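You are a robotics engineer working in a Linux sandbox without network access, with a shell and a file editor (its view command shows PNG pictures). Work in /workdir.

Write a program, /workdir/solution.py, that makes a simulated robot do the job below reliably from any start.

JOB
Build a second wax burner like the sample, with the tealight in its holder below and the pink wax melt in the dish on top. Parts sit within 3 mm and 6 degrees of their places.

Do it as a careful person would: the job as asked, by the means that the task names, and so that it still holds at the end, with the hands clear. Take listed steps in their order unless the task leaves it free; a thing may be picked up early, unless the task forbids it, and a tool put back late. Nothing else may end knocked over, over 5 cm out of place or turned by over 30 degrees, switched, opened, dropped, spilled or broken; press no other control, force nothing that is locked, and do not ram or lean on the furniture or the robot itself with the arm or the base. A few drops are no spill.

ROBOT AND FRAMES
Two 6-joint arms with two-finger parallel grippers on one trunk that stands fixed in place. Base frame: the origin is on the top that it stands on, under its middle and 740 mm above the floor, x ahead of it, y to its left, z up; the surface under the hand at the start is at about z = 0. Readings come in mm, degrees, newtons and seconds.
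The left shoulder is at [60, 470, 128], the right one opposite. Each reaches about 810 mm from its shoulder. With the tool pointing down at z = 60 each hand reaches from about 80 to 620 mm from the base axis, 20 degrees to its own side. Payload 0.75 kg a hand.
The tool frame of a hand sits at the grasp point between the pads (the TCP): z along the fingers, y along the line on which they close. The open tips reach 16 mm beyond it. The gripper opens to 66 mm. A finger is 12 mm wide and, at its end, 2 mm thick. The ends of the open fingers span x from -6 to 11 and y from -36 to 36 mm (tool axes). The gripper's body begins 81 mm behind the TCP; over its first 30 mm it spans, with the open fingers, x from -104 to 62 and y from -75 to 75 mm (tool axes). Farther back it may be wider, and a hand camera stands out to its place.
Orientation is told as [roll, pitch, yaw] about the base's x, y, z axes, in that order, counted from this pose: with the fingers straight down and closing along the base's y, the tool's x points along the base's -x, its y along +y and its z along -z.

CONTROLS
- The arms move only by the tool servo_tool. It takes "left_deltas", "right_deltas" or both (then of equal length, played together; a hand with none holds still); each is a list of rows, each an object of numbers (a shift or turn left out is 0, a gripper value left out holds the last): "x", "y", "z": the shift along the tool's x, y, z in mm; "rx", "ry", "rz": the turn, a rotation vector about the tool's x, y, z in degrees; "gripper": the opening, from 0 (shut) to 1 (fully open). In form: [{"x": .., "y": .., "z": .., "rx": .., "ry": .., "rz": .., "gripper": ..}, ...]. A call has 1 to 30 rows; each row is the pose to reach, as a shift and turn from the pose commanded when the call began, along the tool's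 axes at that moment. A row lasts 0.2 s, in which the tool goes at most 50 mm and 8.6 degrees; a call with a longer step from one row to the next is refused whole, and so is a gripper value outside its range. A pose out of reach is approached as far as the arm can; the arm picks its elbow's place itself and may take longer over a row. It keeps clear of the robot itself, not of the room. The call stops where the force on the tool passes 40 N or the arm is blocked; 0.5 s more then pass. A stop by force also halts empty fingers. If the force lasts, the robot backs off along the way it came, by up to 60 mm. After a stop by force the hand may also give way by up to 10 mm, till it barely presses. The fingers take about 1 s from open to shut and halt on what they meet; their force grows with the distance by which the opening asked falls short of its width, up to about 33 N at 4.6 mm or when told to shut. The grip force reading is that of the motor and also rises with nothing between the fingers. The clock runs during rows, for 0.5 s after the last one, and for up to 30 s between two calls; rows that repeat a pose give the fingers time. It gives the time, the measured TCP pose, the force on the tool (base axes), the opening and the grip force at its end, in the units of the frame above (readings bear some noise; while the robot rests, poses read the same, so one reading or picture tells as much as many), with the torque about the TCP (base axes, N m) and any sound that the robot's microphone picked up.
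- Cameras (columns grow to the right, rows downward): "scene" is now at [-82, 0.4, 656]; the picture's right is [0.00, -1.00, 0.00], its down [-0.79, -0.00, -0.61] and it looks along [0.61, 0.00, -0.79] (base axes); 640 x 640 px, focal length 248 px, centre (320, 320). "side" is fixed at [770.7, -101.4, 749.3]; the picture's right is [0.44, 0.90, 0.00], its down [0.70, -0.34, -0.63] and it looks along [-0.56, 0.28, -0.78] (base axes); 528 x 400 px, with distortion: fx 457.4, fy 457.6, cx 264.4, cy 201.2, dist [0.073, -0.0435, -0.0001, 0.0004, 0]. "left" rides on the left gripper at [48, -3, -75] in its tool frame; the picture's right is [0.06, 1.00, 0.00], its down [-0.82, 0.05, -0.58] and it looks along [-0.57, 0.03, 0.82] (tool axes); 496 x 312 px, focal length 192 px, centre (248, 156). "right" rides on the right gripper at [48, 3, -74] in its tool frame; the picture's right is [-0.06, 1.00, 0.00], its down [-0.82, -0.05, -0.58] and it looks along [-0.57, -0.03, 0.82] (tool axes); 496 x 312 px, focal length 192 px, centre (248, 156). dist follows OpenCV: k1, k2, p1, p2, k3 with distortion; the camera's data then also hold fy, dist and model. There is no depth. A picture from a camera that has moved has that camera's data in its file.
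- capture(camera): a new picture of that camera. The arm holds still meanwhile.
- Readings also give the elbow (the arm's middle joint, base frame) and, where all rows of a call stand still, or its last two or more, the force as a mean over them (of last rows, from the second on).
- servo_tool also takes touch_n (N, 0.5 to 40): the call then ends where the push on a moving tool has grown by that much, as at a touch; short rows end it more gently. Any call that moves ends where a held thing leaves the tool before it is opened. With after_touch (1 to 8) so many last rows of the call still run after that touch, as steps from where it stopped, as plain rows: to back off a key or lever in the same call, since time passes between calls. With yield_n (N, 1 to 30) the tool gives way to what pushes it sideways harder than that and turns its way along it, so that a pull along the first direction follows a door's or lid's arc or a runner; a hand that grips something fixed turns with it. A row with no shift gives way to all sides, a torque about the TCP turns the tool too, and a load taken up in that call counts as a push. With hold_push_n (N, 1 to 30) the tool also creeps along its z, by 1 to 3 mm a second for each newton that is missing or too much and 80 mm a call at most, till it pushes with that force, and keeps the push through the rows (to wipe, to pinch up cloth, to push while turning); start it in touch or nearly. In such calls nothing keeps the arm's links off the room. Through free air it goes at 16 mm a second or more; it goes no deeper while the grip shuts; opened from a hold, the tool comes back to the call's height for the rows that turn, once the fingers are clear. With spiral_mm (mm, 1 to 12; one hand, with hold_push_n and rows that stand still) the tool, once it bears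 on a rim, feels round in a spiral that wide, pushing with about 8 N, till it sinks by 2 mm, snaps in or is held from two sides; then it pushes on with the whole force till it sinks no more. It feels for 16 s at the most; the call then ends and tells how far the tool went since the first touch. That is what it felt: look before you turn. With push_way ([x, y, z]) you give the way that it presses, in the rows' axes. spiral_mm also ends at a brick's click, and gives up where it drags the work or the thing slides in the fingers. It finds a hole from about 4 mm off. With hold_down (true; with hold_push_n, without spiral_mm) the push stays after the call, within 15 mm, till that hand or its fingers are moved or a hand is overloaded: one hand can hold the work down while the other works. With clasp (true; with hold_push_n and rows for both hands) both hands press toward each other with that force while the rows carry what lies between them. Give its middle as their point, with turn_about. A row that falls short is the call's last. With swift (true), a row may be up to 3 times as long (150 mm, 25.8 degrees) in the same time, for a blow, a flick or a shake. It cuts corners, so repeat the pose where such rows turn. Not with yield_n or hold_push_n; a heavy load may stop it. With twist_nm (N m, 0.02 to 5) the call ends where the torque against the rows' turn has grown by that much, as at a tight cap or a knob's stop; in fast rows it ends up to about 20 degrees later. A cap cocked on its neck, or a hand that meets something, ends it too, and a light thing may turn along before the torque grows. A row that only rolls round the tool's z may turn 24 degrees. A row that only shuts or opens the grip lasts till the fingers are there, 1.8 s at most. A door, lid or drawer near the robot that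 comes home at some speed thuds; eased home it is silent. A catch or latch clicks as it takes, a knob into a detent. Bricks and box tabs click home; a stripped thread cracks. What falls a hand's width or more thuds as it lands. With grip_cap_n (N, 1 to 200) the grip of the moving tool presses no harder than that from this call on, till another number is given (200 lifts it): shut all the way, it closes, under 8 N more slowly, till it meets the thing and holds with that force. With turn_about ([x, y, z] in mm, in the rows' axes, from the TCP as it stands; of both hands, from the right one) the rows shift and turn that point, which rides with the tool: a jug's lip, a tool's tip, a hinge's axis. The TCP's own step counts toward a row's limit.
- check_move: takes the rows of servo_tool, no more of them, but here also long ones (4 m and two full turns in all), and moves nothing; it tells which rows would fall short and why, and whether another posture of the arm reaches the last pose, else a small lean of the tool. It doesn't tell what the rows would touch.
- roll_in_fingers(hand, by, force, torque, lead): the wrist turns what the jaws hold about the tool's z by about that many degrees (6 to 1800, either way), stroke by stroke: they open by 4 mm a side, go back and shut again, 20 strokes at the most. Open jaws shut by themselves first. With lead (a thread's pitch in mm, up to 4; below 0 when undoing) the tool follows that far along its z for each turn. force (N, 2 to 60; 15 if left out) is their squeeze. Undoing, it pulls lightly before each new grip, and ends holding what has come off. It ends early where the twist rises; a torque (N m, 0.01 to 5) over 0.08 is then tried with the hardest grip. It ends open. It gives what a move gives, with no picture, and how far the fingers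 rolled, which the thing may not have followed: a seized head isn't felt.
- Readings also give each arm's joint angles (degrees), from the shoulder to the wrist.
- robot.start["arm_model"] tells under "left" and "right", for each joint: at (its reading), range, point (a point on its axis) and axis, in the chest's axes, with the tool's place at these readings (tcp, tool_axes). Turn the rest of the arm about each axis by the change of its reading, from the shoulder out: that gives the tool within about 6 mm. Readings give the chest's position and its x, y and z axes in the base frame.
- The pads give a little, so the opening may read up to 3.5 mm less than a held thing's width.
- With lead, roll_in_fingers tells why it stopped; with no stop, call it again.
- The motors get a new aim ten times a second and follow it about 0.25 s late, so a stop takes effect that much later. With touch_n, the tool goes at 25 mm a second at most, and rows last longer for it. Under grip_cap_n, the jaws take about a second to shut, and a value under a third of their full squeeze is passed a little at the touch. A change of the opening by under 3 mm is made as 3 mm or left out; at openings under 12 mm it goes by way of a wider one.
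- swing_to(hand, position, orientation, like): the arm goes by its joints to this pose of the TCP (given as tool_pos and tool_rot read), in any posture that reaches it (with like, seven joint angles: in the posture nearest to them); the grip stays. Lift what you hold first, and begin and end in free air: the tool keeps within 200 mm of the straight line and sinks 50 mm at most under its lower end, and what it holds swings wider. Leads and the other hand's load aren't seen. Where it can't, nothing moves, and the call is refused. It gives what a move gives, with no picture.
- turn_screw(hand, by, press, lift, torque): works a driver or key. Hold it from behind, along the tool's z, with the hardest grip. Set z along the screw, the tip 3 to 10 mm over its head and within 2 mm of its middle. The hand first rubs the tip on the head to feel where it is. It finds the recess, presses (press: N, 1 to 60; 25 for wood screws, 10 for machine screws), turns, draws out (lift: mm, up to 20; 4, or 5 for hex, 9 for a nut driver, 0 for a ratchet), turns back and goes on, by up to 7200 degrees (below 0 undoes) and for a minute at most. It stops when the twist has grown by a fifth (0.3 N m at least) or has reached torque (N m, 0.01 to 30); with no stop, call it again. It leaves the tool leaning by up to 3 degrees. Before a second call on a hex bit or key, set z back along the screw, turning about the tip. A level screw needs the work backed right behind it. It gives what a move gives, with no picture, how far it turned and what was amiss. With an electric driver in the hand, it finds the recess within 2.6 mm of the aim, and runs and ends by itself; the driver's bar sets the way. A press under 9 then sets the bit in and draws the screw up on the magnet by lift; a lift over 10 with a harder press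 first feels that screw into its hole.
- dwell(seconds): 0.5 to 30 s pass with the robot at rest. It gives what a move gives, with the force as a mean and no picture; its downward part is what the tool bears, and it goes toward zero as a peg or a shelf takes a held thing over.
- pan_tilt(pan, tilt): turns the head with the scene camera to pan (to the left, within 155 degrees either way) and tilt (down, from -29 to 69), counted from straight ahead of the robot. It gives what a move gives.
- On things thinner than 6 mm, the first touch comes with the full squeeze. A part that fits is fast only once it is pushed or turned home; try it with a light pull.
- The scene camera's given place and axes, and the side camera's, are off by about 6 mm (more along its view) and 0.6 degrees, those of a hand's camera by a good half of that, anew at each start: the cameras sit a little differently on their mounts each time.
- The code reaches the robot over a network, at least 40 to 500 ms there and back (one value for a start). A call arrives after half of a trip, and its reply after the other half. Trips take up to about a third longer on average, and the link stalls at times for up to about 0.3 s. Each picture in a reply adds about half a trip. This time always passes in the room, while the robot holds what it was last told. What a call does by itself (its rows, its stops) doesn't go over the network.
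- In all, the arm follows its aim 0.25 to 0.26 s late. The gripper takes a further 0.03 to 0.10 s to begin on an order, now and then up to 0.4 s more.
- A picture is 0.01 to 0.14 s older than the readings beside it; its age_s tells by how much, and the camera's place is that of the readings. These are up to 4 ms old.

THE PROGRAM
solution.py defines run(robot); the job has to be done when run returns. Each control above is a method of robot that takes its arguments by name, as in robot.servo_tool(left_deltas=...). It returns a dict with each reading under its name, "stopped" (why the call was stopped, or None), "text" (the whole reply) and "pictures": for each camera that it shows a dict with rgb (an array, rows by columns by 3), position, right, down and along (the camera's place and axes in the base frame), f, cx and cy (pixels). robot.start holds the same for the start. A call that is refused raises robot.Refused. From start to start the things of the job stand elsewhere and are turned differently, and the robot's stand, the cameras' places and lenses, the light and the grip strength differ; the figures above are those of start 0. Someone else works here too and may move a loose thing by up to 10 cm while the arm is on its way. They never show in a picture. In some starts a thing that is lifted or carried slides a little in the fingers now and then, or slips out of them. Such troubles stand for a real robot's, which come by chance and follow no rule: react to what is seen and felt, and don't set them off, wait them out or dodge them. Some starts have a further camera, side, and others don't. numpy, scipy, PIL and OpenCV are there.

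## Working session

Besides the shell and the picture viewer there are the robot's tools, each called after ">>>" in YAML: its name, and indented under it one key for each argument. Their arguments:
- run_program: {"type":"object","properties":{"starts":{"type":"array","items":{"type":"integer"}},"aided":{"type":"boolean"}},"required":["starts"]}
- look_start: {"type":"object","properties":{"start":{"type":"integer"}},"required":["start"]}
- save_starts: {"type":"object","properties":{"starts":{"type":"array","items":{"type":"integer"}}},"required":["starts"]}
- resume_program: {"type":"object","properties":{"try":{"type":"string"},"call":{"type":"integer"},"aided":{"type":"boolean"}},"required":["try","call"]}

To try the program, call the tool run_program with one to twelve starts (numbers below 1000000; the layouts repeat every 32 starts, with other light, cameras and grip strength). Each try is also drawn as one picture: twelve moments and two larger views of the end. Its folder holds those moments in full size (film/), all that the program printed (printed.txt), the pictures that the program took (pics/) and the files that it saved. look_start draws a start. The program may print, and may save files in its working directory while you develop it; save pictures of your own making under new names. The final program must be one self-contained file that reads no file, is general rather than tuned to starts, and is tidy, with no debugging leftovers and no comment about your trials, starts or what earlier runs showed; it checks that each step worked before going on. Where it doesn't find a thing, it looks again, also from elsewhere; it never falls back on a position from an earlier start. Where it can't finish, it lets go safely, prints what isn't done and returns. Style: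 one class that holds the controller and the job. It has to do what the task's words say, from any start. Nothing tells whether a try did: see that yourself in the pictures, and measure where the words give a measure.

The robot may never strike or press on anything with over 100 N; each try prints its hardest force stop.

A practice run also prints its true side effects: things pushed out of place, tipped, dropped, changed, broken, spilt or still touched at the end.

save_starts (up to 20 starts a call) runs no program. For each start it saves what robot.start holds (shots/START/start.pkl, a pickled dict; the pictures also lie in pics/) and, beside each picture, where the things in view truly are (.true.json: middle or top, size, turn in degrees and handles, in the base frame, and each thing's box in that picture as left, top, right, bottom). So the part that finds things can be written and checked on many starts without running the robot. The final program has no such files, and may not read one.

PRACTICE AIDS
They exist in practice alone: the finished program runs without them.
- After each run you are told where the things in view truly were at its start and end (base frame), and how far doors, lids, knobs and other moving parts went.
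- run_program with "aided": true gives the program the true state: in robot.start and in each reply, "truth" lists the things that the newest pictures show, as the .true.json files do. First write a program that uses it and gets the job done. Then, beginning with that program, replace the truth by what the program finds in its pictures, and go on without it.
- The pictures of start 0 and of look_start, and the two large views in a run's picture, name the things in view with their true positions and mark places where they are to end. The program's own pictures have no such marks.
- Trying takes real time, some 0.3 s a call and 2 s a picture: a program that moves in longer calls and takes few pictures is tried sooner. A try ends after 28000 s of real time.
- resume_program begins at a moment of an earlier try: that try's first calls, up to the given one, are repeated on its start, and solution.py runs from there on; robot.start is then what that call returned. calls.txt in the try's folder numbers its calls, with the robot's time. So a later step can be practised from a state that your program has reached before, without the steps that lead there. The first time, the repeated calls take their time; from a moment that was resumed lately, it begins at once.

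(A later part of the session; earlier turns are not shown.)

```bash
cd /workdir && ls && sed -n 1,200p src/e_job.py
```

```text
__pycache__
build.sh
dev
mont.py
pics
runs
shots
solution.py
src
src_v1
src_v10a
src_v2
src_v3
src_v4
src_v5
src_v6
src_v7
src_v8
src_v9
start0
summ.py
    # ------------------------------------------------------------ seeing

    def picture(self, camera):
        return self.robot.capture(camera=camera)['pictures'][camera]

    def scenery(self, arm=None):
        """The bodies whose edges are fitted, and those that only hide things."""
        known = [part for part in (self.base, *self.parts) if part.pose is not None
                 and (not part.held or arm is not None and part is arm.load)]
        return ([self.board, *self.sample[:3], *(part for part in known if part.sighted)],
                [*self.sample[3:], *(part for part in known if not part.sighted)])

    def survey(self):
        """Takes the hands out of the way and finds the board and the loose parts."""
        for arm in self.arms:
            self.follow(arm, self.sweep(arm, [arm.joints, self.lifted(arm, arm.joints, 260)]), OPEN)
            self.park(arm)
        self.find_board()
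        for part in sorted(self.parts, key=lambda part: -part.shape.radius):
            if part.pose is None:
                self.search(self.overview, part, thorough=False)

    def find_board(self):
        """Finds the board with the head camera and makes its frame the working frame."""
        for pan in (None, 0, 30, -30):
            if pan is not None:
                self.robot.pan_tilt(pan=pan, tilt=55)
            picture = self.picture('scene')
            boards = board_guesses(make_view(picture, camera_pose(picture), np.eye(4), None))
            views = [self.head_view(picture, inverse(board)) for board in boards]
            view = max(views, key=lambda view: view.hits, default=None)
            if views and view.hits > max(200, 0.5 * view.samples):
                midway = frame(eye_of(view) / 2)
                board = camera_pose(picture) @ inverse(view.tool)
                level = aligned(board @ midway, UP) @ inverse(midway)
                room = inverse(raised(level, -level[2, 3]))
                for arm in self.arms:
                    arm.root = room @ inverse(self.room) @ arm.root
                    arm.error_doubt += arm.calibrated * np.diag(0.4 * ERROR_SPREAD) ** 2
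                self.room, self.overview = room, view
                return
        raise RuntimeError('the kit board was not found')

    def head_view(self, picture, room):
        doubt = np.diag(np.square([12, 12, 10, 0.8, 0.8, 1.2]))
        view = make_view(picture, room @ camera_pose(picture), np.eye(4), doubt)
        return fit(view, *self.scenery())[0]

    def calibrate(self, arm):
        """Before an arm's first task: finds where its camera sits from the outline of the
        fingers, then its readings' error and its colour cast from above the board."""
        outward = (self.base.pose[:3, 3] - shoulder_of(arm)) * [1, 1, 0]
        yaw = np.degrees(np.arctan2(outward[1], outward[0]))
        spot = shoulder_of(arm) * [1, 1, 0] + unit(outward) * min(length(outward), 440) + UP * 190
        self.travel(arm, frame(spot, (0, 0, yaw)) @ DOWN, OPEN)
        steps = [mount_error(self.robot.start['pictures'][arm.name], arm.mount,
                             self.robot.start[arm.name + '_width'])]
        for width in (40, OPEN):
            self.grip(arm, width)
            steps.append(mount_error(self.picture(arm.name), arm.mount, arm.width))
        arm.mount, arm.calibrated = nudge(arm.mount, np.median(steps, 0)), True
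        arm.cast = colour_cast(self.look(arm))

    def look(self, arm):
        """Takes a picture with the hand and corrects the hand's pose and the parts' by it."""
        read, jacobian = chain(arm, arm.joints)
        since = gap(chain(arm, arm.seen_at)[0], read)
        kept = np.ones(len(ERROR_SPREAD))
        kept[-6:] = np.exp(-(length(since[:3]) + 3 * length(since[3:]) + 5) / 120)
        fresh = ERROR_SPREAD ** 2 * (1 - kept ** 2 + 0.003 * (1 - kept[-1]))
        arm.error, arm.seen_at = arm.error * kept, arm.joints
        arm.error_doubt = arm.error_doubt * np.outer(kept, kept) + np.diag(fresh)
        mapping = error_map(read, jacobian)
        doubt = mapping @ arm.error_doubt @ mapping.T
        bodies, screens = self.scenery(arm)
        if arm.load is not None:
            arm.load.pose = arm.load.grasp
        picture = self.picture(arm.name)
        start = make_view(picture, tool_at(arm), arm.mount, doubt, arm.width, arm.cast)
        view, fitted = best_fit(start, bodies, screens)
        if view.hits > max(25, 0.3 * view.samples):
            gain = arm.error_doubt @ mapping.T @ np.linalg.inv(doubt)
            arm.error = arm.error + gain @ (gap(read, view.tool) - mapping @ arm.error)
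            arm.error_doubt = arm.error_doubt - gain @ (doubt - view.doubt) @ gain.T
        view.tool = tool_at(arm)
        for body, found in zip(bodies, fitted):
            body.match, body.seen = found.match, found.seen
        whole = self.shows([body for body in bodies if body.built])
        for body, found in zip(bodies, fitted):
            if body.spread is not None and (whole if body.built else self.shows([body])):
                body.pose = rested(body.shape, found.pose) if body.spread is LEANING else found.pose
                body.swell = found.swell
        for part in self.built():
            aside = (part.pose - self.seat_of(part))[:3, 3] * [1, 1, 0]
            part.pose = frame(unit(aside) * min(part.play - length(aside), 0)) @ part.pose
        return view

    @staticmethod
    def shows(bodies, share=0.55):
        """Whether the last picture showed these bodies where they are thought to be."""
        seen = sum(body.seen for body in bodies)
        return seen >= 20 and sum(body.seen * body.match for body in bodies) > share * seen

    # Each of the next four yields poses to try for a part, with their doubt and a bias.

    def likely_poses(self, view, part):
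        """Where it was, in its seat if it was near there, or, for a leg, in any empty hole.
        A melt that meets the dish's rim as it falls tumbles onto its edge."""
        last = part.source if part.pose is None else part.pose
        if view.width is None or last is None:
            return
        if part.host is not None and part.host.built:
            seat = self.seat_of(part)
            if length((last - seat)[:2, 3]) < 50:
                yield seat, IN_SEAT * (2 if part.shape is MELT else 1), 0.04
                yield seat, LET_GO, -0.02
                if part.shape is MELT:
                    for bearing, spin in product(range(0, 360, 20), (0, 15)):
                        turn = tipped(82, bearing) @ frame(-UP * MELT.height / 2, UP * spin)
                        yield frame(seat[:3, 3] + UP * (MELT.radius - 1)) @ turn, 2.5 * IN_SEAT, 0
        if part.pose is not None and part.sighted:
            yield part.pose, LET_GO, -0.03
        if part.shape is LEG:
            legs = [leg for leg in self.parts if leg.shape is LEG]
            taken = [leg.pose for leg in legs if leg is not part and leg.pose is not None]
            for hole in (*map(frame, LEGS_AT), *map(self.seat_of, legs)):
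                if all(length((hole - pose)[:3, 3]) > 10 for pose in taken):
                    yield hole, IN_SEAT, 0

    def resting_poses(self, view, part):
        """Flat on the table or the board, or leaning over the board's edge."""
        eye, form = eye_of(view), part.shape
        foot = form.tubes[0][1]
        for point, turn in product(self.patches(view, part), unlike_turns(form)):
            def on_ray(height):
                return eye + (point - eye) * (height - eye[2]) / (point[2] - eye[2])

            beyond, outward = board_edge(point)
            for level in [0] * int(beyond > 0) + [BOARD_TOP] * int(beyond < 12):
                yield frame(on_ray(level + form.height) - UP * form.height, turn), ROUGH, 0
            if -12 < beyond < foot + 10 and view.width is not None:
                for lean in np.radians([13, 21, 29]):
                    axis = UP * np.cos(lean) + outward * np.sin(lean)
                    top = on_ray(foot * np.sin(lean) + form.height * axis[2])
                    pose = aligned(frame(top - axis * form.height, turn), axis)
                    yield pose, ROUGH + LEANING, -0.01

    def fallen_poses(self, view, part):
        """On top of other things, tilted, or on its side. The holder cannot rest high up:
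        what shines like it there is a leg."""
        form, eye, cloud = part.shape, eye_of(view), self.obstacles([part])
        if form is RING and part.grasp is not None and view.width is not None:
            yield from self.poses_on_legs()
        if form is LEG:
            ways = [(point, turn) for point, turn in rods(view, self.others(part))
                    if self.unchecked(view, part, point)]
        else:
            tilts = (15, 35) if form is RING else (20, 40, 65, 90)
            turns = [frame(), *(tipped(*way) for way in product(tilts, range(0, 360, 45)))]
            spins = [frame(turn=spin) for spin in unlike_turns(form)]
            points = self.patches(view, part)[:3] if view.width is not None and part.host else []
            ways = [(point, turn @ spin) for point, turn, spin in product(points, turns, spins)]
        for point, turn in ways:
            level = tilt_of(turn) < 1 or form is LEG and abs(tilt_of(turn) - 90) < 1
            spread = ROUGH + (IN_SEAT if level else 2 * LET_GO)
            pose = come_to_rest(form, turn, eye, point, cloud)
            if form is not HOLDER or pose[2, 3] < 65:
                yield pose, spread, -0.02 if level else -0.08

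    def poses_on_legs(self):
        """A ring that falls onto the legs stays on their tips, leans against two of them,
        or drops round one and lies aslant on the holder."""
        tips = ground_grid((-30, -30), (61, 61), 15.0, HOLE_FLOOR + LEG.height).reshape(-1, 3)
        aslant = [(30, frame((48, 0, 52), (0, 65, 0))), (90, frame((54, 0, 25), (0, 22, 0)))]
        for spin in unlike_turns(RING):
            for spot in tips:
                yield self.base.pose @ frame(spot, spin), ROUGH + IN_SEAT, 0
            for (bearing, middle), turn in product(aslant, (0, 120, 240)):
                middle = self.base.pose @ frame(turn=UP * (bearing + turn)) @ middle
                yield middle @ frame(-UP * RING.height / 2, spin), 2 * LET_GO, 0

    def patches(self, view, part):
        """Where a part's colour shows. The white of the loose dish is not the tealight's."""
        points, eye = [] if part.shape is LEG else blobs(view, part.shape, 5), eye_of(view)
        for body in self.others(part):
            if part.shape is TEALIGHT and body.name == 'dish' and not body.built:
                way = middle_of(DISH, body.pose) - eye
                points = [point for point in points
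                          if length(np.cross(way, unit(point - eye))) > DISH.radius]
        return [point for point in points if self.unchecked(view, part, point)]

    def unchecked(self, view, part, point):
        """Whether a place may hold the part. What shows far off at a grazing angle may lie
        beyond the table, and the head offers no place that a hand found empty."""
        empty = part.not_at if view.width is None else []
        to_eye = eye_of(view) - point
        return (length((point - self.room[:3, 3])[:2]) > 70
                and length(to_eye[:2]) < 150 + 2 * to_eye[2]
                and all(length((point - spot)[:2]) > 25 for spot in empty))
```

```bash
cd /workdir && sed -n 200,480p src/e_job.py
```

```text
    def others(self, part):
        """The bodies that may hide a part or be mistaken for it."""
        return [body for body in sum(self.scenery(), [])
                if body is not part and not (part is self.base and body.built)]

    @staticmethod
    def either_way_up(part, poses):
        """The poses, and for a part that has tumbled the flat ones upside down as well."""
        for pose, spread, bias in poses:
            yield pose, spread, bias
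            if part.tumbled and abs(pose[2, 2]) > 0.7:
                yield flipped(part.shape, pose), spread, bias

    def search(self, view, part, thorough=True):
        """Looks for a part anywhere in a view. Returns whether it was found.
        What has not been lifted yet cannot have fallen onto something else."""
        form, others, near = part.shape, self.others(part), view.width is not None
        untouched = part.grasp is None and form is not LEG
        colour = silhouette_share if form is MELT and near and not untouched else colour_share
        best, best_score = None, 0.5 if not near else 0.71 if thorough else 0.85
        steady = copy(view)
        steady.doubt = np.zeros((6, 6))
        for poses in (self.likely_poses, self.resting_poses, self.fallen_poses)[:2 + thorough]:
            grounded, fallen = poses == self.resting_poses, poses == self.fallen_poses
            apart_from = others if grounded or fallen and untouched else self.sample
            for pose, spread, score in self.either_way_up(part, poses(view, part)):
                found = fit(steady, [thing(part.name, form, pose, spread)], others)[1][0]
                if (any(self.overlap(found, other) for other in apart_from)
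                        or grounded and (abs(found.pose[2, 2]) < 0.993) == (spread is ROUGH)
                        or not (grounded or fallen) and height_of(form, found.pose) < -5):
                    continue
                score += (0.65 * edge_share(view, found) + 0.35 * colour(view, found, others)
                          - max(board_edge(found.pose[:3, 3])[0] - 130, 0) / 1000)
                if part.tumbled:
                    score -= (0.25 * wrong_end(view, found, others)
                              + 0.07 * (tilt_of(found.pose) > UPSIDE_DOWN))
                if grounded:
                    score -= 0.03 * near * misfit(form, found.pose)
                elif fallen and score > best_score:
                    score -= 0.04 * unrest(form, found.pose, self.obstacles([part]))
                if score > best_score:
                    best, best_score = found, score
            if best_score > (0.96 if form is LEG else 0.85):
                break
        if best is not None:
            part.pose, part.match, part.seen = best.pose, best.match, best.seen
            part.sighted = near and length(best.pose[:3, 3] - eye_of(view)) < 340
            self.classify(part)
        return best is not None

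    @staticmethod
    def overlap(body, other):
        """Whether a body lies within the outline of another one that stands on the ground."""
        apart = length((body.pose - other.pose)[:2, 3])
        return other.shape.radius > 0 and apart < body.shape.radius + other.shape.radius - 8

    def seated(self, part):
        """Whether a part lies in its seat on a host that is built in."""
        if not part.host.built:
            return False
        miss = gap(self.snapped(part, part.pose, self.seat_of(part)), part.pose)
        return (length(miss[:2]) < (8 if part.shape is MELT else 2.5) and length(miss[3:]) < 5
                and abs(miss[2]) < max(2.5, 0.35 * part.depth))

    def classify(self, part):
        """Notes whether a part is in its seat, on the ground, or on something else."""
        form = part.shape
        if part is self.base:
            part.pose = rested(form, self.snapped(part, part.source, part.pose))
            for other in self.built():
                other.pose, other.sighted = self.seat_of(other), part.sighted
            return
        part.on_rim = False
        part.tumbled |= form.sided and tilt_of(part.pose) > TOPPLED
        if form is MELT:
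            part.on_edge = part.host.built and abs(part.pose[2, 2]) < 0.5 and part.pose[2, 3] > 90
            part.span = form.height if part.on_edge else round(2 * form.radius)
        part.built = self.seated(part)
        resting = rested(form, part.pose)
        level = (tilt_of(resting) + 1) % 90 < 2
        if part.built:
            part.pose = raised(aligned(part.pose, UP), (self.seat_of(part) - part.pose)[2, 3])
            part.spread = UPRIGHT if form is LEG else SEATED
        elif part.on_edge:
            rise = self.seat_of(part)[2, 3] + form.radius - 1 - middle_of(form, part.pose)[2]
            part.pose, part.spread = raised(part.pose, rise), LET_GO * [1, 1, 0, 1, 1, 1]
        elif abs((resting - part.pose)[2, 3]) < 3.5 and (level or misfit(form, resting) < 8):
            part.pose, part.spread = resting, AT_REST if level else LEANING
        else:
            part.spread = IN_SEAT if tilt_of(part.pose) < 1.5 else LET_GO

    def lose(self, part):
        part.source, part.pose, part.sighted = part.pose, None, False
        if part is self.base:
            for other in self.built():
                other.pose = None
        else:
            part.built, part.tumbled = False, part.shape.sided and part.grasp is not None

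    def refind(self, view, part):
        """Finds a part anew in a view that ought to show it, else counts it as lost."""
        if self.search(view, part):
            return
        if not part.sighted:
            part.not_at.append(middle_of(part.shape, part.pose))
        self.lose(part)
        raise RuntimeError(f'the {part.name} is not where it was')

    def audit(self, view):
        """Finds anew what was built in but does not show in its place, and takes note of what
        has settled into its seat."""
        if not self.base.sighted:
            return
        if self.base.seen > 60 and not self.shows([self.base, *self.built()], 0.4):
            self.lose(self.base)
            raise RuntimeError('the base is not where it was')
        for part in self.parts:
            if part.built:
                if part.seen > 60 and part.match < 0.35:
                    self.refind(view, part)
            elif part.sighted and not part.held and self.shows([part], 0.7) and self.seated(part):
                self.classify(part)

    def built(self):
        return [part for part in self.parts if part.built]

    def inspect(self, point, distance, slant=0):
        """Points an empty hand at a place from some distance, leaning by about slant.
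        Returns its view, or None."""
        cloud, best = self.obstacles(), (np.inf, None, None)
        for arm, lean in product(self.arms, (0, 15, 30, 45, 58)):
            hold = tipped(-lean, 0) @ DOWN @ frame((0, 0, -distance))
            cost, tool = self.best_turn(arm, frame(point), hold, 30, [OPEN], cloud, 0)
            cost += 0.5 * abs(lean - slant) + 15 * arm.parked
            if cost < best[0] and arm.load is None:
                best = cost, arm, tool
        _, arm, tool = best
        if arm is None:
            return None
        if not arm.calibrated:
            self.calibrate(arm)
        self.travel(arm, tool, OPEN)
        return self.look(arm)

    def sight(self, part):
        """Has a close look at a part that only the head has seen, and at its neighbours."""
        point = middle_of(part.shape, part.pose)
        close = 70 + 1.5 * max(part.shape.radius, 28)
        view = self.inspect(point, close) or self.inspect(point, 190)
        if view is None:
            part.not_at.append(point)
            self.lose(part)
            raise RuntimeError(f'no hand can look at the {part.name}')
        for other in sorted(self.parts, key=lambda other: -other.shape.radius):
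            if other is not part and other.pose is not None and not (other.sighted or other.built):
                if length(other.pose[:3, 3] - point) < 130:
                    self.search(view, other, thorough=False)
        self.refind(view, part)

    def find(self, part):
        """Looks for a missing part where it was last, with the head, then from many places.
        Where the base is missing, the whole board may have moved. What seems to have fallen
        into its seat gets a second look from aslant: from above, a wedged part looks seated
        and the holder's glaring floor looks like the tealight."""
        last = np.zeros(3) if part.source is None else part.source[:3, 3] * [1, 1, 0]
        if part.source is not None and part is not self.base:
            view = self.inspect(last, 200)
            if view is not None and self.search(view, part):
                if part.host.built and length((part.pose - self.seat_of(part))[:2, 3]) < 8:
                    view = self.inspect(middle_of(part.shape, part.pose), 90, 30) or view
                    self.search(view, part)
                return
        self.clear_view()
        if part is self.base:
            self.find_board()
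        for pan, tilt in ((0, 55), (35, 62), (-35, 62)):
            self.robot.pan_tilt(pan=pan, tilt=tilt)
            if self.search(self.head_view(self.picture('scene'), self.room), part):
                return
        places = ground_grid((-420, -130), (700, 400), 130.0, 0.0).reshape(-1, 3)
        for place in places[np.argsort(length(places - last))]:
            view = self.inspect(place, 200)
            if view is not None and self.search(view, part):
                return
        part.steps = MOST_STEPS
        raise RuntimeError(f'the {part.name} was not found')

    # ------------------------------------------------------------ planning

    @staticmethod
    def holds(part, start, spot):
        """Ways to hold a part: a cost, the hand's lean and the tool's pose in the part's frame.
        What has toppled is taken aslant, near the fingertips, so that it can be set upright, or,
        if it is upside down, on its rim. What stands on its rim is taken from above.
        A leg that is only to be laid down elsewhere may be taken anywhere along its length.
        A melt on edge in the dish can only be taken by its faces, above the dish's rim."""
        if part.on_edge:
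            for side, back in product((90, -90), (23, 26)):
                across = frame(UP * part.span / 2, (side, 0, 0))
                yield 5 * (back - 23), side, across @ frame((-PAD[0], 0, -back))
            return
        toppled, end, heights = tilt_of(start) > TOPPLED, np.eye(4), part.tips
        leans = (42, 52, 62, -42, -52) if toppled else (0, 12, -12, 22, -22, 32, 42, 52)
        pad = PAD + 3 * toppled * UP
        if part.shape is LEG and spot is not None:
            leans, heights = (90, 70, 110, 55, 125), (46, 62, 30, 81, 13)
        elif part.shape.sided and tilt_of(start) > UPSIDE_DOWN:
            leans, heights, end = (-38, -30), (4, 7), flipped(part.shape, end)
        elif part.shape.sided and toppled:
            leans, heights, pad = (80, -80, 65, -65, 95), [heights[0] - 4], PAD
        for lean, (rank, tips) in product(leans, enumerate(heights)):
            tool = tipped(-lean, 0) @ DOWN @ frame(-pad)
            tool = raised(tool, tips - carry(tool, FINGER[:2])[:, 2].min())
            cost = 12 * rank + (0 if toppled else 0.6 * abs(lean) + max(lean - 32, 0))
            if part.shape is RING:
                wall = frame(turn=(0, 0, 30)) @ frame((RING.radius - part.span / 2, 0, 0))
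                for side in (90, -90):
                    yield cost, lean, wall @ frame(turn=(0, 0, side)) @ tool
            else:
                yield cost, lean, end @ tool

    @staticmethod
    def openings(part, pose):
        """The openings that the fingers pass as they take a part, the widest first.
        A fallen leg may lie in a narrow gap."""
        spare = 8 if part.shape is LEG and tilt_of(pose) > TOPPLED else 20
        return np.linspace(min(OPEN, part.span + spare), part.span, 3)

    @staticmethod
    def best_turn(arm, pose, hold, pitch, widths, cloud, rise, turning=0):
        """The cost and the tool's pose for a hold on something at pose, at the best of its turns.
        The hand must be able to come to it, to work its fingers there and to rise from it.
        Turning is the cost of any turn but the given one."""
        outward = unit((pose[:3, 3] - shoulder_of(arm)) * [1, 1, 0])
        tools = [pose @ frame(turn=(0, 0, turn)) @ hold for turn in range(0, 360, pitch or 15)]
        best = np.inf, None
        for tool in sorted(tools, key=lambda tool: tool[:3, 0] @ outward):
            if 0.07 * angle_between(-tool[:3, 0] * [1, 1, 0], outward) > best[0]:
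                break
            corners = hand_corners(tool, widths[0])
            ground = height_over_ground(corners, 2)
            if ground < 1.2 or not within_reach(arm, tool):
                continue
            near = cloud[cloud[:, 2] > corners[:, 2].min() - 2]
            ways = [backed(tool, way) for way in (0, 20, 45, rise + 15)] + [raised(tool, rise)]
            room = min(hand_clearance(way, widths[0], near) for way in ways)
            cost = 2.5 * max(14 - room, 0) + 6 * max(5 - ground, 0) + 60 * max(0.8 + tool[2, 2], 0)
            cost += turning * (tool is not tools[0])
            if (room > 0 and cost < best[0]
                    and all(hand_clearance(tool, width, near) > 0 for width in widths[1:])):
                joints = solve(arm, tool)
                if joints is not None:
                    cost += max(strain(arm, solve(arm, way, joints)) for way in (tool, *ways[2:]))
                    if cost < best[0]:
                        best = cost, tool
        return best

    def seat_of(self, part):
        """A part's place on its host. The melt has play there and goes toward the base's axis."""
        inward = (self.base.pose - part.host.pose)[:3, 3] * [1, 1, 0]
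        return frame(0.6 * inward * (part.shape is MELT)) @ aligned(part.host.pose, UP) @ part.seat

    @staticmethod
    def entry(part, hold, spot):
        """How deep a held part has to go down, and how much of that it has to fall because
        the fingertips have no room."""
        if spot is not None:
            return part.depth if part.shape is LEG else 3, 0
        tips = carry(hold, np.vstack([finger_outline(part.span, side)[:2] for side in (-1, 1)]))
        return part.depth, float(np.clip(part.depth - tips[:, 2].min() - part.dip, 0, part.depth))

    def delivery(self, arm, part, hold, spot, cloud):
        """The cost and the tool's pose for letting a part go in its seat, or at a spot."""
        depth, fall = self.entry(part, hold, spot)
        goal = raised(self.seat_of(part), fall) if spot is None else spot
        return self.best_turn(arm, goal, hold, part.shape.pitch, [part.span + 8], cloud,
                              depth - fall + self.leeway(part), turning=10 * (part.shape is RING))

    def plan(self, part, start, spot=None):
        """The cheapest way for one arm to take a part from start to its seat (or to spot)."""
```

```bash
cd /workdir && sed -n 480,900p src/e_job.py
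```

```text
        """The cheapest way for one arm to take a part from start to its seat (or to spot)."""
        cloud, best = self.obstacles([part]), Record(cost=np.inf, spot=spot)
        beside = self.obstacles([part, part.host if spot is None else None])
        either_way = part.shape is LEG and tilt_of(start) > TOPPLED
        starts = [start, flipped(LEG, start)] if either_way else [start]
        holds = self.holds(part, start, spot)
        for (cost, lean, hold), arm, start in product(holds, self.arms, starts):
            cost += part.fuss * abs(lean) * (spot is None)
            cost += 15 * part.failed.count((arm.name, lean))
            if cost < best.cost:
                extra, tool = self.best_turn(arm, start, hold, part.shape.pitch,
                                             self.openings(part, start), cloud,
                                             part.depth + self.leeway(part) + 5)
                cost += extra
            if cost < best.cost:
                cost += self.delivery(arm, part, inverse(start) @ tool, spot, beside)[0]
            if cost < best.cost:
                vars(best).update(cost=cost, arm=arm, tool=tool, lean=lean, start=start)
        return best

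    def free_spots(self, part, first):
        """Bare, flat places with room all round, where arm first and the one nearest to the
        base reach with ease. Only the table between the board and the robot is trusted.
        A leg is to lie there in line with the arm. What is upside down is to stand on its rim,
        and what is on its rim is to lean till it topples onto its bottom."""
        form = part.shape
        tilt = form.sided * tilt_of(part.source if part.held else part.pose)
        cloud, radius = self.obstacles([part]), max(form.radius, 0.4 * form.height)
        spots = ground_grid((-340, -260), (600, 540), 20.0, 0.0).reshape(-1, 3)
        spots[:, 2] = ground_under(spots)
        spots = spots[(np.abs(spots[:, 1]) < BOARD_HALF[1])
                      | (spots[:, 1] * (self.room[1, 3] - spots[:, 1]) > 0)]
        cost = 0.3 * length(spots - self.base.pose[:3, 3])
        for arm in (first, self.nearest_arm(self.base)):
            cost += np.maximum(np.abs(length((spots - shoulder_of(arm))[:, :2]) - 350) - 100, 0)
        heights = cloud[:, 2]
        margin = np.where(heights > BOARD_TOP + 1, 30, 10) + np.clip(heights / 2 - 15, 0, 60)
        taken = []
        for spot in spots[np.argsort(cost)]:
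            if ((length((cloud - spot)[:, :2]) - margin).min() > radius
                    and all(length(spot - other) > 45 for other in taken)
                    and (spot[2] > 0 or bare(self.overview, spot, radius + 25))):
                taken.append(spot)
                outward = unit((spot - shoulder_of(first)) * [1, 1, 0])
                for turn in (45, -45, 0) if tilt > TOPPLED else (0,):
                    axis = carry(frame(turn=UP * turn), outward)
                    if form is LEG or tilt > UPSIDE_DOWN:
                        lying = aligned(frame(spot + UP * form.radius), axis)
                        yield lying @ frame(-UP * form.height / 2)
                    elif tilt > TOPPLED:
                        yield aligned(frame(spot + UP * form.tubes[0][1] / 2 ** 0.5), axis + UP)
                    else:
                        yield frame(spot)
                if len(taken) == 8:
                    return

    def nearest_arm(self, part):
        return min(self.arms, key=lambda arm: length(shoulder_of(arm) - part.pose[:3, 3]))

    def choose(self, part):
        """The plan for a part's next move: to its seat, or to a spot where a better hold or
        the other arm can take it, or where it is righted. Its cost is infinite if there is none."""
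        spots = self.free_spots(part, self.nearest_arm(part))
        if part.shape.sided and tilt_of(part.pose) > TOPPLED:
            return min((self.plan(part, part.pose, spot) for spot in spots),
                       key=lambda plan: plan.cost, default=Record(cost=np.inf))
        direct = self.plan(part, part.pose)
        if direct.cost > (55 if part.shape is not LEG else 150):
            for spot in spots:
                first = self.plan(part, part.pose, spot)
                if first.cost < direct.cost - 10 and self.plan(part, spot).cost < direct.cost - 20:
                    return first
        return direct

    # ------------------------------------------------------------ handling

    @staticmethod
    def snapped(part, pose, goal):
        """The goal, turned about its axis to be nearest to pose as far as the part allows."""
        turn, pitch = gap(goal, aligned(pose, goal[:3, 2]))[3:] @ goal[:3, 2], part.shape.pitch
        return goal @ frame(turn=(0, 0, pitch * round(turn / pitch) if pitch else turn))

    def in_doubt(self, view, part):
        """Whether a part has to be found anew. Of one that has just been stood on its rim
        little needs to show, since its side may mirror the table."""
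        if part.on_rim:
            return not self.shows([part], 0.15)
        if part.shape is MELT and not part.on_edge and (part.tumbled or part.spread is LET_GO):
            return True
        return (not self.shows([part], 0.7)
                or part.tumbled and wrong_end(view, part, self.others(part)))

    def pick(self, plan, part):
        """Takes a part and lifts it clear."""
        arm, part.pose, part.hold = plan.arm, plan.start, (plan.arm.name, plan.lean)

        def aim(distance):
            turned = self.snapped(part, plan.start, part.pose)
            return backed(turned @ inverse(plan.start) @ plan.tool, distance)

        above, opening = self.overhang(part), self.openings(part, part.pose)[0]
        self.travel(arm, aim(above + 22), opening, plan.tool)
        try:
            for distance in (above, 0, 0):
                view = self.look(arm)
                if self.in_doubt(view, part):
                    self.refind(view, part)
                elif self.seated(part):
                    self.classify(part)
                moved = gap(plan.tool, aim(0))
                if length(moved[:3]) > 10 or length(moved[3:]) > 10 or part.built:
                    raise RuntimeError(f'the {part.name} lies otherwise than was thought')
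                if length(gap(tool_at(arm), aim(distance))[:3]) > 1.8:
                    self.settle(arm, aim(distance), 1.3)
            if self.grip(arm, 0, part.squeeze) or not -5 < arm.width - part.span < 2.5:
                part.failed.append(part.hold)
                self.grip(arm, opening)
                self.lose(part)
                raise RuntimeError(f'the fingers missed the {part.name}')
        except RuntimeError:
            self.line(arm, backed(plan.tool, above + 22))
            raise
        tool = tool_at(arm)
        centred = gap(tool, aim(0))[:3] @ tool[:3, 1] * tool[:3, 1]
        part.source, part.goal = part.pose, plan.spot
        part.tumbled &= tilt_of(part.pose) > TOPPLED
        part.pose = part.grasp = inverse(tool) @ frame(-centred) @ part.pose
        part.held, part.spread, arm.load = True, IN_HAND, part
        self.line(arm, raised(tool, part.depth + self.leeway(part) + 5), 6, free=False)
        self.check_load(arm)

    @staticmethod
    def overhang(part):
        """How far the hand has to draw back for its tips to be clear of a part."""
        return part.shape.height - part.tips[0] + 10

    @staticmethod
    def leeway(part):
        """The room that is left under a held part: enough for it to slide to the fingertips."""
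        return max(part.shape.height - part.tips[0], 15)

    def feel_load(self, arm):
        """Notices by the opening where a load has left the fingers."""
        part = arm.load
        if part is not None and arm.width < part.span - 7:
            part.pose, part.held, arm.load = tool_at(arm) @ part.pose, False, None
            self.lose(part)
            self.withdraw(arm, 30)
            raise RuntimeError(f'the {part.name} slipped out of the fingers')

    def check_load(self, arm):
        """Looks at what the hand holds, and finds it anew if it has slid in the fingers."""
        part = arm.load
        view = self.look(arm)
        guesses = []
        if part.shape is LEG and slide_of(view, part) > 7:
            guesses.append((part.pose @ frame(-UP * slide_of(view, part)), 0))
        if not part.tumbled and (part.match < 0.88 or length((part.pose - part.grasp)[:3, 3]) > 2):
            guesses += [(frame(PAD, (0, turn, 0)) @ frame(-PAD) @ part.pose, lead)
                        for turn, lead in ((0, 0.04), (18, 0.12), (-18, 0.12))]
        steady, guess = copy(view), copy(part)
        steady.doubt, guess.spread = np.zeros((6, 6)), SLID
        for guess.pose, lead in guesses:
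            found = fit(steady, [guess])[1][0]
            if found.seen >= 20 and found.match > max(part.match + lead, 0.7):
                part.pose, part.grasp, part.match = found.pose, found.pose, found.match
        self.audit(view)

    @staticmethod
    def ready(part):
        return all(other.built for other in (part.host, *part.after))

    def put(self, arm):
        """Brings the load to its seat, else to a free spot, else back; sets it down, lets go."""
        part = arm.load
        goals = [part.goal] * (part.goal is not None or self.ready(part))
        for spot in chained(goals, self.free_spots(part, arm)):
            cloud = self.obstacles([part.host if spot is None else None])
            tool = self.delivery(arm, part, inverse(part.pose), spot, cloud)[1]
            if tool is not None:
                break
        else:
            spot, tool = part.source, part.source @ inverse(part.pose)

        def goal():
            return self.seat_of(part) if spot is None else spot

        def aim(height, aside):
            turned = self.snapped(part, tool_at(arm) @ part.pose, goal())
            return frame(aside + UP * height) @ turned @ inverse(part.pose)

        def offset():
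            return (tool_at(arm) @ part.pose - goal())[:3, 3]

        def line_up(height, aside):
            for _ in range(4):
                self.settle(arm, aim(height, aside), 1.0, part.pose[:3, 3])
                self.check_load(arm)
                if length((offset() - aside)[:2]) < (1.1 if spot is None else 3):
                    break

        depth, fall = self.entry(part, inverse(part.pose), spot)
        self.travel(arm, raised(tool, depth - fall + self.leeway(part)), onward=tool)
        self.check_load(arm)
        # An arm that presses down gives way outward, so it aims a little short.
        outward = unit((tool[:3, 3] - shoulder_of(arm)) * [1, 1, 0])
        for aside in np.outer(np.r_[0, -0.9, 0.5, 1.7, -2, 0, 3.5] - 0.5 * (fall == 0), outward):
            line_up(depth + 4, aside)
            depth, fall = self.entry(part, inverse(part.pose), spot)
            self.line(arm, aim(fall if fall else -2, aside), 3, free=False)
            self.check_load(arm)
            level = tilt_of(tool_at(arm) @ part.pose) < 7
            if spot is not None or level and offset()[2] < fall + 0.55 * (depth - fall):
                break
            self.line(arm, raised(tool_at(arm), depth + 6 - offset()[2]), 5, free=False)
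        else:
            part.failed.append(part.hold)
            part.goal = next(self.free_spots(part, arm), part.source)
            raise RuntimeError(f'the {part.name} does not go in')
        if spot is None and part.shape is MELT and length(offset()[:2]) > 1.1:
            line_up(fall, aside)
        self.release(arm, self.snapped(part, tool_at(arm) @ part.pose, goal()), fall)
        part.on_rim = part.shape.sided and abs(tilt_of(part.pose) - 90) < 1
        if part.on_rim:
            part.spread = AT_REST
        else:
            self.judge(arm, part)

    def release(self, arm, expected, fall):
        """Opens the fingers and draws back. Over a fall they open only a little, to guide it."""
        part = arm.load
        part.pose, part.held, part.spread, arm.load = expected, False, LET_GO, None
        guiding = arm.width + (3 if part.shape is MELT else 5)
        self.grip(arm, min(OPEN, guiding if fall else part.span + 8))
        self.line(arm, raised(tool_at(arm), 10), 5, free=False)
        self.withdraw(arm, self.overhang(part) + 10)

    def withdraw(self, arm, distance):
        """Draws the hand back, and up till the fingers have room to open wide."""
        tool, cloud = backed(tool_at(arm), distance), self.obstacles()
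        self.line(arm, tool)
        for rise in range(0, 80, 10):
            if hand_clearance(raised(tool, rise), OPEN, cloud) > 6:
                if rise:
                    self.line(arm, raised(tool, rise))
                self.grip(arm, OPEN)
                return

    def judge(self, arm, part):
        """Looks at how a part has come to lie, and notes whether it is in its seat."""
        view = self.look(arm)
        self.refind(view, part)
        self.audit(view)

    # ------------------------------------------------------------ the order of work

    def locate(self, part):
        """Takes a step toward knowing where a part is. Returns False if none is needed."""
        if part.sighted:
            return False
        part.steps += 1
        if part.pose is None:
            self.find(part)
        else:
            self.sight(part)
        return True

    def advance(self):
        """Takes the next step of the work. Returns False where none is left."""
        if not self.base.sighted:
            return self.base.steps < MOST_STEPS and self.locate(self.base)
        for arm in self.arms:
            if arm.load is not None:
                arm.load.steps += 1
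                if arm.load.steps > MOST_STEPS:
                    arm.load.goal = arm.load.source
                if arm.load.steps > MOST_STEPS + 3:
                    return False
                self.put(arm)
                return True
        due = [part for part in self.parts
               if not part.built and part.steps < MOST_STEPS and self.ready(part)]
        for part in due:
            if self.locate(part):
                return True
            plan = self.choose(part)
            if plan.cost < np.inf:
                part.steps += 1
                if plan.arm.calibrated:
                    self.pick(plan, part)
                else:
                    self.calibrate(plan.arm)
                return True
        # What no hand can take may have been seen wrongly, so it gets another look.
        for part in due:
            part.sighted, part.steps = False, part.steps + MOST_STEPS // 4
        return bool(due)

    def let_go(self, arm):
        """Lowers what a hand still holds till it touches down, and opens the fingers."""
        tool = tool_at(arm)
        down = tool[:3, :3].T @ -UP * (tool[2, 3] + 10)
        rows = [dict(zip('xyz', (down * share).tolist())) for share in np.linspace(0, 1, 31)[1:]]
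        self.take_readings(self.robot.servo_tool(**{arm.name + '_deltas': rows}, touch_n=8))
        arm.order = arm.joints
        self.release(arm, tool_at(arm) @ arm.load.pose, 0)

    def attempt(self, step, *arguments):
        """Takes a step and returns what it does. Trouble is reported, and gives None."""
        try:
            return step(*arguments)
        except (RuntimeError, np.linalg.LinAlgError, self.robot.Refused) as trouble:
            print(f'Trouble: {trouble}')
            return None

    def run(self):
        self.attempt(self.survey)
        for _ in range(MOST_STEPS * len(self.parts)):
            if self.overview is None or self.attempt(self.advance) is False:
                break
        for arm in self.arms:
            if arm.load is not None:
                self.attempt(self.let_go, arm)
            if not arm.parked:
                self.attempt(self.park, arm)
        missing = [part.name for part in self.parts if not part.built]
        print('Not done: ' + ', '.join(missing) if missing else 'The burner is built.')


def run(robot):
    BurnerBuilder(robot).run()
```

```bash
cd /workdir && cat src/d_job.py
```

```text
# ---------------------------------------------------------------- the job

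# Doubt about a part's pose (three shifts, three turns) in different situations.
AT_REST = np.array([0.8, 0.8, 0, 0, 0, 0.6])
ROUGH = np.array([5, 5, 0, 0, 0, 6])
LEANING = np.array([1.5, 1.5, 0.5, 2.5, 2.5, 0.1])
UPRIGHT = np.array([0.3, 0.3, 0, 0.4, 0.4, 0])
SEATED = np.array([0.3, 0.3, 0, 0, 0, 0.1])
IN_SEAT = np.array([1.2, 1.2, 0.3, 0.3, 0.3, 1])
LET_GO = np.array([2, 2, 1.5, 2.5, 2.5, 2])
IN_HAND = np.array([1.2, 0.6, 1, 0.7, 1, 1])
SLID = np.array([4, 1, 4, 2, 10, 3])
MOST_STEPS = 16


class BurnerBuilder:
    """Controls both arms and builds the burner part by part."""

    def __init__(self, robot):
        self.robot = robot
        self.arms = [make_arm(name, robot.start) for name in ('left', 'right')]
        self.room, self.overview = np.eye(4), None
        self.take_readings(robot.start)
        for arm in self.arms:
            camera = camera_pose(robot.start['pictures'][arm.name])
            arm.mount = inverse(chain(arm, arm.joints)[0]) @ camera
        self.board = thing('board', BOARD, frame())
        sample = [(BASE, (0, 0, 0)), (RING, (0, 0, 98)), (DISH, (0, 0, 96)), (MELT, (0, 0, 100))]
        sample += [(HOLDER, (0, 0, 13)), (TEALIGHT, (0, 0, 17))]
        sample += [(LEG, (*hole, HOLE_FLOOR)) for hole in HOLES]
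        self.sample = [thing('sample', form, frame(np.add(SAMPLE_AT, at))) for form, at in sample]

        self.base = base = self.part('base', BASE, at=BASE_AT)
        base.built, base.spread = True, np.zeros(6)
        holder = self.part('holder', HOLDER, base, (0, 0, 13), depth=5, span=48, tips=(7, 11),
                           play=0.7)
        tealight = self.part('tealight', TEALIGHT, holder, (0, 0, 4), depth=14, span=38,
                             tips=(8, 10.5), squeeze=18)
        legs = [self.part(f'leg {index + 1}', LEG, base, (*hole, HOLE_FLOOR), at, depth=12, span=13,
                          tips=(57, 78), spread=UPRIGHT)
                for index, (hole, at) in enumerate(zip(HOLES, LEGS_AT[::-1]))]
        ring = self.part('ring', RING, base, (0, 0, 98), RING_AT, depth=11, span=28.7,
                         tips=(-3, 2), dip=20, fuss=1.5, after=[tealight, *legs])
        dish = self.part('dish', DISH, ring, (0, 0, -2), depth=12, span=58, tips=(14.5,))
        melt = self.part('melt', MELT, dish, (0, 0, 4), depth=22, span=38, tips=(11.5,),
                         squeeze=6, dip=1, fuss=3, play=8)
        self.parts = [holder, tealight, *legs, ring, dish, melt]

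    @staticmethod
    def part(name, form, host=None, seat=(0, 0, 0), at=None, **traits):
        """A part that goes depth deep into its seat on host, after certain others, and has
        some play there. The fingers take it where it is span wide, with squeeze, their tips at
        one of the heights in tips. They may dip that far below the seat's rim. Fuss is the cost
        of leaning the hand there."""
        part = thing(name, form, at and frame(at), AT_REST)
        vars(part).update(host=host, seat=frame(seat), after=[], play=2, squeeze=200, dip=-1,
                          fuss=0, sighted=at is not None, not_at=[], steps=0, source=None,
                          goal=None, grasp=None, hold=None, failed=[], tumbled=False,
                          on_rim=False, on_edge=False)
        vars(part).update(traits)
        return part

    # ------------------------------------------------------------ moving

    def take_readings(self, reply):
        """Takes the joint angles from the tool's pose, which reads finer than they do."""
        for arm in self.arms:
            pose = frame(reply[arm.name + '_tool_pos'])
            angles = reply[arm.name + '_tool_rot']
            pose[:3, :3] = Rotation.from_euler('xyz', angles, degrees=True).as_matrix()
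            coarse = np.array(reply[arm.name + '_joint angles'])[JOINTS]
            fine = solve(arm, self.room @ pose @ DOWN, coarse, as_read=True)
            arm.joints = coarse if fine is None or np.abs(fine - coarse).max() > 2 else fine
            arm.width = reply[arm.name + '_width']

    def send(self, arm, orders, width=None, **options):
        """Plays joint orders as tool rows. Returns why the robot stopped early, or None."""
        for first in range(0, len(orders), 30):
            origin = inverse(chain(arm, arm.order)[0])
            rows = []
            for order in orders[first:first + 30]:
                step = gap(np.eye(4), origin @ chain(arm, order)[0])
                rows.append(dict(zip(('x', 'y', 'z', 'rx', 'ry', 'rz'), step.tolist())))
                if width is not None:
                    rows[-1]['gripper'] = float(np.clip(width / OPEN, 0, 1))
            reply = self.robot.servo_tool(**{arm.name + '_deltas': rows}, **options)
            self.take_readings(reply)
            arm.order, stopped = order, reply['stopped']
            lag = gap(chain(arm, arm.joints)[0], chain(arm, order)[0])
            if length(lag[:3]) > 35 or np.abs(order - arm.joints).max() > 10:
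                stopped = stopped or 'it did not get where it was sent'
            if stopped or 'out of reach' in reply['text']:
                arm.order = arm.joints + arm.slack[:, 0]
                arm.slack_doubt[:, 0, 0] += 1
            if stopped:
                return stopped
        return None

    def follow(self, arm, path, width=None, free=True):
        """Moves through joint angles, ordering each joint beyond its aim by the lag that
        friction gives it. After a move through free air that lag is learned anew, and it is
        taken back out of the order so that the joints do not creep on."""
        start, last, order = arm.joints, arm.joints, arm.order
        heading, orders = np.zeros(6), []
        for joints in path:
            moving = np.abs(joints - last) > 0.05
            heading = np.where(moving, np.sign(joints - last), heading)
            last = np.where(moving, joints, last)
            aim = joints + arm.slack[:, 0] + arm.slack[:, 1] * heading
            stride = gap(chain(arm, order)[0], chain(arm, aim)[0])
            pieces = int(max(length(stride[:3]) / 46, length(stride[3:]) / 8)) + 1
            orders += list(np.linspace(order, aim, pieces + 1)[1:])
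            order = aim
        arm.parked = False
        stopped = self.send(arm, [*orders, order, order - free * arm.slack[:, 1] * heading], width)
        self.feel_load(arm)
        if stopped:
            raise RuntimeError(f'the {arm.name} arm was stopped: {stopped}')
        for index in np.flatnonzero(heading * free):
            doubt, probe = arm.slack_doubt[index], np.array([1, heading[index]])
            doubt[0, 0] += 0.03 ** 2 + (0.004 * np.abs(arm.joints - start).sum()) ** 2
            gain = doubt @ probe / (probe @ doubt @ probe + SCATTER[index] ** 2)
            arm.slack[index] += gain * (order[index] - arm.joints[index] - probe @ arm.slack[index])
            doubt -= np.outer(gain, probe @ doubt)

    def line(self, arm, target, stride=12, width=None, free=True):
        """Moves the tool straight to target, stride mm a row, and ends gently."""
        start = tool_at(arm)
        step = gap(start, target)
        rows = int(max(length(step[:3]) / stride, length(step[3:]) / 4)) + 1
        path = [arm.joints]
        for share in np.r_[np.arange(1, rows), rows - 0.3, rows] / rows:
            path.append(solve(arm, nudge(start, step * share), path[-1]))
            if path[-1] is None:
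                raise RuntimeError(f'the {arm.name} arm does not reach')
        self.follow(arm, path[1:], width, free)

    def settle(self, arm, target, tolerance, point=PAD, tries=3):
        """Goes to target and corrects till this point of the tool is near enough."""
        for _ in range(tries):
            self.line(arm, target)
            miss = carry(tool_at(arm), point) - carry(target, point)
            if length(miss * [1, 1, 0.5]) < tolerance:
                break

    def grip(self, arm, width, squeeze=200):
        """Sets the opening while the arm holds still. Returns why it was stopped, or None."""
        return self.send(arm, [arm.order] * (5 if width < 1 else 2), width, grip_cap_n=squeeze)

    def obstacles(self, without=()):
        clouds = [FURNITURE, carry(self.room, HEAD_POST)]
        clouds += [ARM_FOOT + shoulder_of(arm) * [1, 1, 0] for arm in self.arms]
        for body in [self.base, *self.sample, *self.parts]:
            if body.pose is not None and not body.held and not any(body is b for b in without):
                clouds.append(carry(body.pose, skin(body.shape.tubes)))
        return np.vstack(clouds)

    @staticmethod
    def room_round(arm, tool, cloud):
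        """Least distance from the hand and its load to the cloud and the ground."""
        least = hand_clearance(tool, arm.width, cloud)
        if arm.load is not None:
            least = min(least, clearance(arm.load.shape, tool @ arm.load.pose, cloud))
        return min(least, height_over_ground(hand_corners(tool, arm.width)))

    @staticmethod
    def lifted(arm, joints, height):
        """The posture raised to height, drawn toward the shoulder as far as that needs."""
        tool = tool_at(arm, joints)
        if tool[2, 3] >= height:
            return joints
        inward = unit((shoulder_of(arm) - tool[:3, 3]) * [1, 1, 0])
        for pull in range(0, 160, 20):
            found = solve(arm, frame(inward * pull + UP * (height - tool[2, 3])) @ tool, joints)
            if found is not None and found[2] > 26 and found[4] > 5:
                return found
        return joints

    @staticmethod
    def sweep(arm, stations):
        """Joint angles along the stations, spaced for brisk rows with soft starts and ends."""
        times = [0.0]
        for start, end in zip(stations, stations[1:]):
            poses = [chain(arm, joints)[0] for joints in np.linspace(start, end, 5)]
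            steps = np.array([gap(a, b) for a, b in zip(poses, poses[1:])])
            rows = np.maximum(length(steps[:, :3]) / 22, length(steps[:, 3:]) / 4.8).sum()
            times.append(times[-1] + rows + 1e-6)
        share = np.linspace(0, 1, int(times[-1]) + 3)[1:]
        eased = times[-1] * share ** 2 * (3 - 2 * share)
        return np.array([np.interp(eased, times, joint) for joint in np.transpose(stations)]).T

    def travel(self, arm, target, width=None, onward=None):
        """Goes to target or a little above it, since the arm may sag over a long way.
        It arrives in the posture that leads on to the pose onward."""
        self.clear_view(arm)
        seed = solve(arm, target if onward is None else onward)
        sag = min(0.06 * length((target - tool_at(arm))[:2, 3]), 15)
        higher, goal = (solve(arm, raised(target, rise), seed) for rise in (sag, 0))
        self.pass_over(arm, higher if strain(arm, higher) < np.inf else goal, width)

    def pass_over(self, arm, goal, width=None, lowest=0):
        """Goes to the posture goal by the lowest way that keeps clear of everything.
        A hand that cannot set off, as it may beside the robot's body, backs out."""
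        if goal is None:
            raise RuntimeError(f'the {arm.name} arm does not reach')
        cloud, start, target = self.obstacles(), tool_at(arm), tool_at(arm, goal)
        ends = [self.room_round(arm, tool, cloud) for tool in (start, target)]
        best = None
        for height in np.unique(np.maximum([0, 90, 115, 140, 165, 190, 215, 240, 270], lowest)):
            path = self.sweep(arm, [arm.joints, self.lifted(arm, arm.joints, height),
                                    self.lifted(arm, goal, height), goal])
            spare = 99
            for joints in path:
                tool = tool_at(arm, joints)
                wanted = min(25, *(room - 3 + 0.15 * length((tool - end)[:2, 3])
                                   for room, end in zip(ends, (start, target))))
                spare = min(spare, self.room_round(arm, tool, cloud) - wanted)
            if best is None or spare > best[0]:
                best = spare, path
            if spare >= 0:
                break
        try:
            self.follow(arm, best[1], width)
        except RuntimeError:
            if length((tool_at(arm) - start)[:3, 3]) < 5:
                self.line(arm, backed(start, 40))
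            raise

    def clear_view(self, but=None):
        for arm in self.arms:
            if arm is not but and not arm.parked:
                self.park(arm)

    def park(self, arm):
        """Takes a hand out to its own side, clear of the work and of the head's view."""
        shoulder = carry(inverse(self.room), shoulder_of(arm))
        aside = self.room @ frame((shoulder[0] + 270, shoulder[1], 260)) @ DOWN
        self.pass_over(arm, solve(arm, aside), lowest=190)
        arm.parked = True
```

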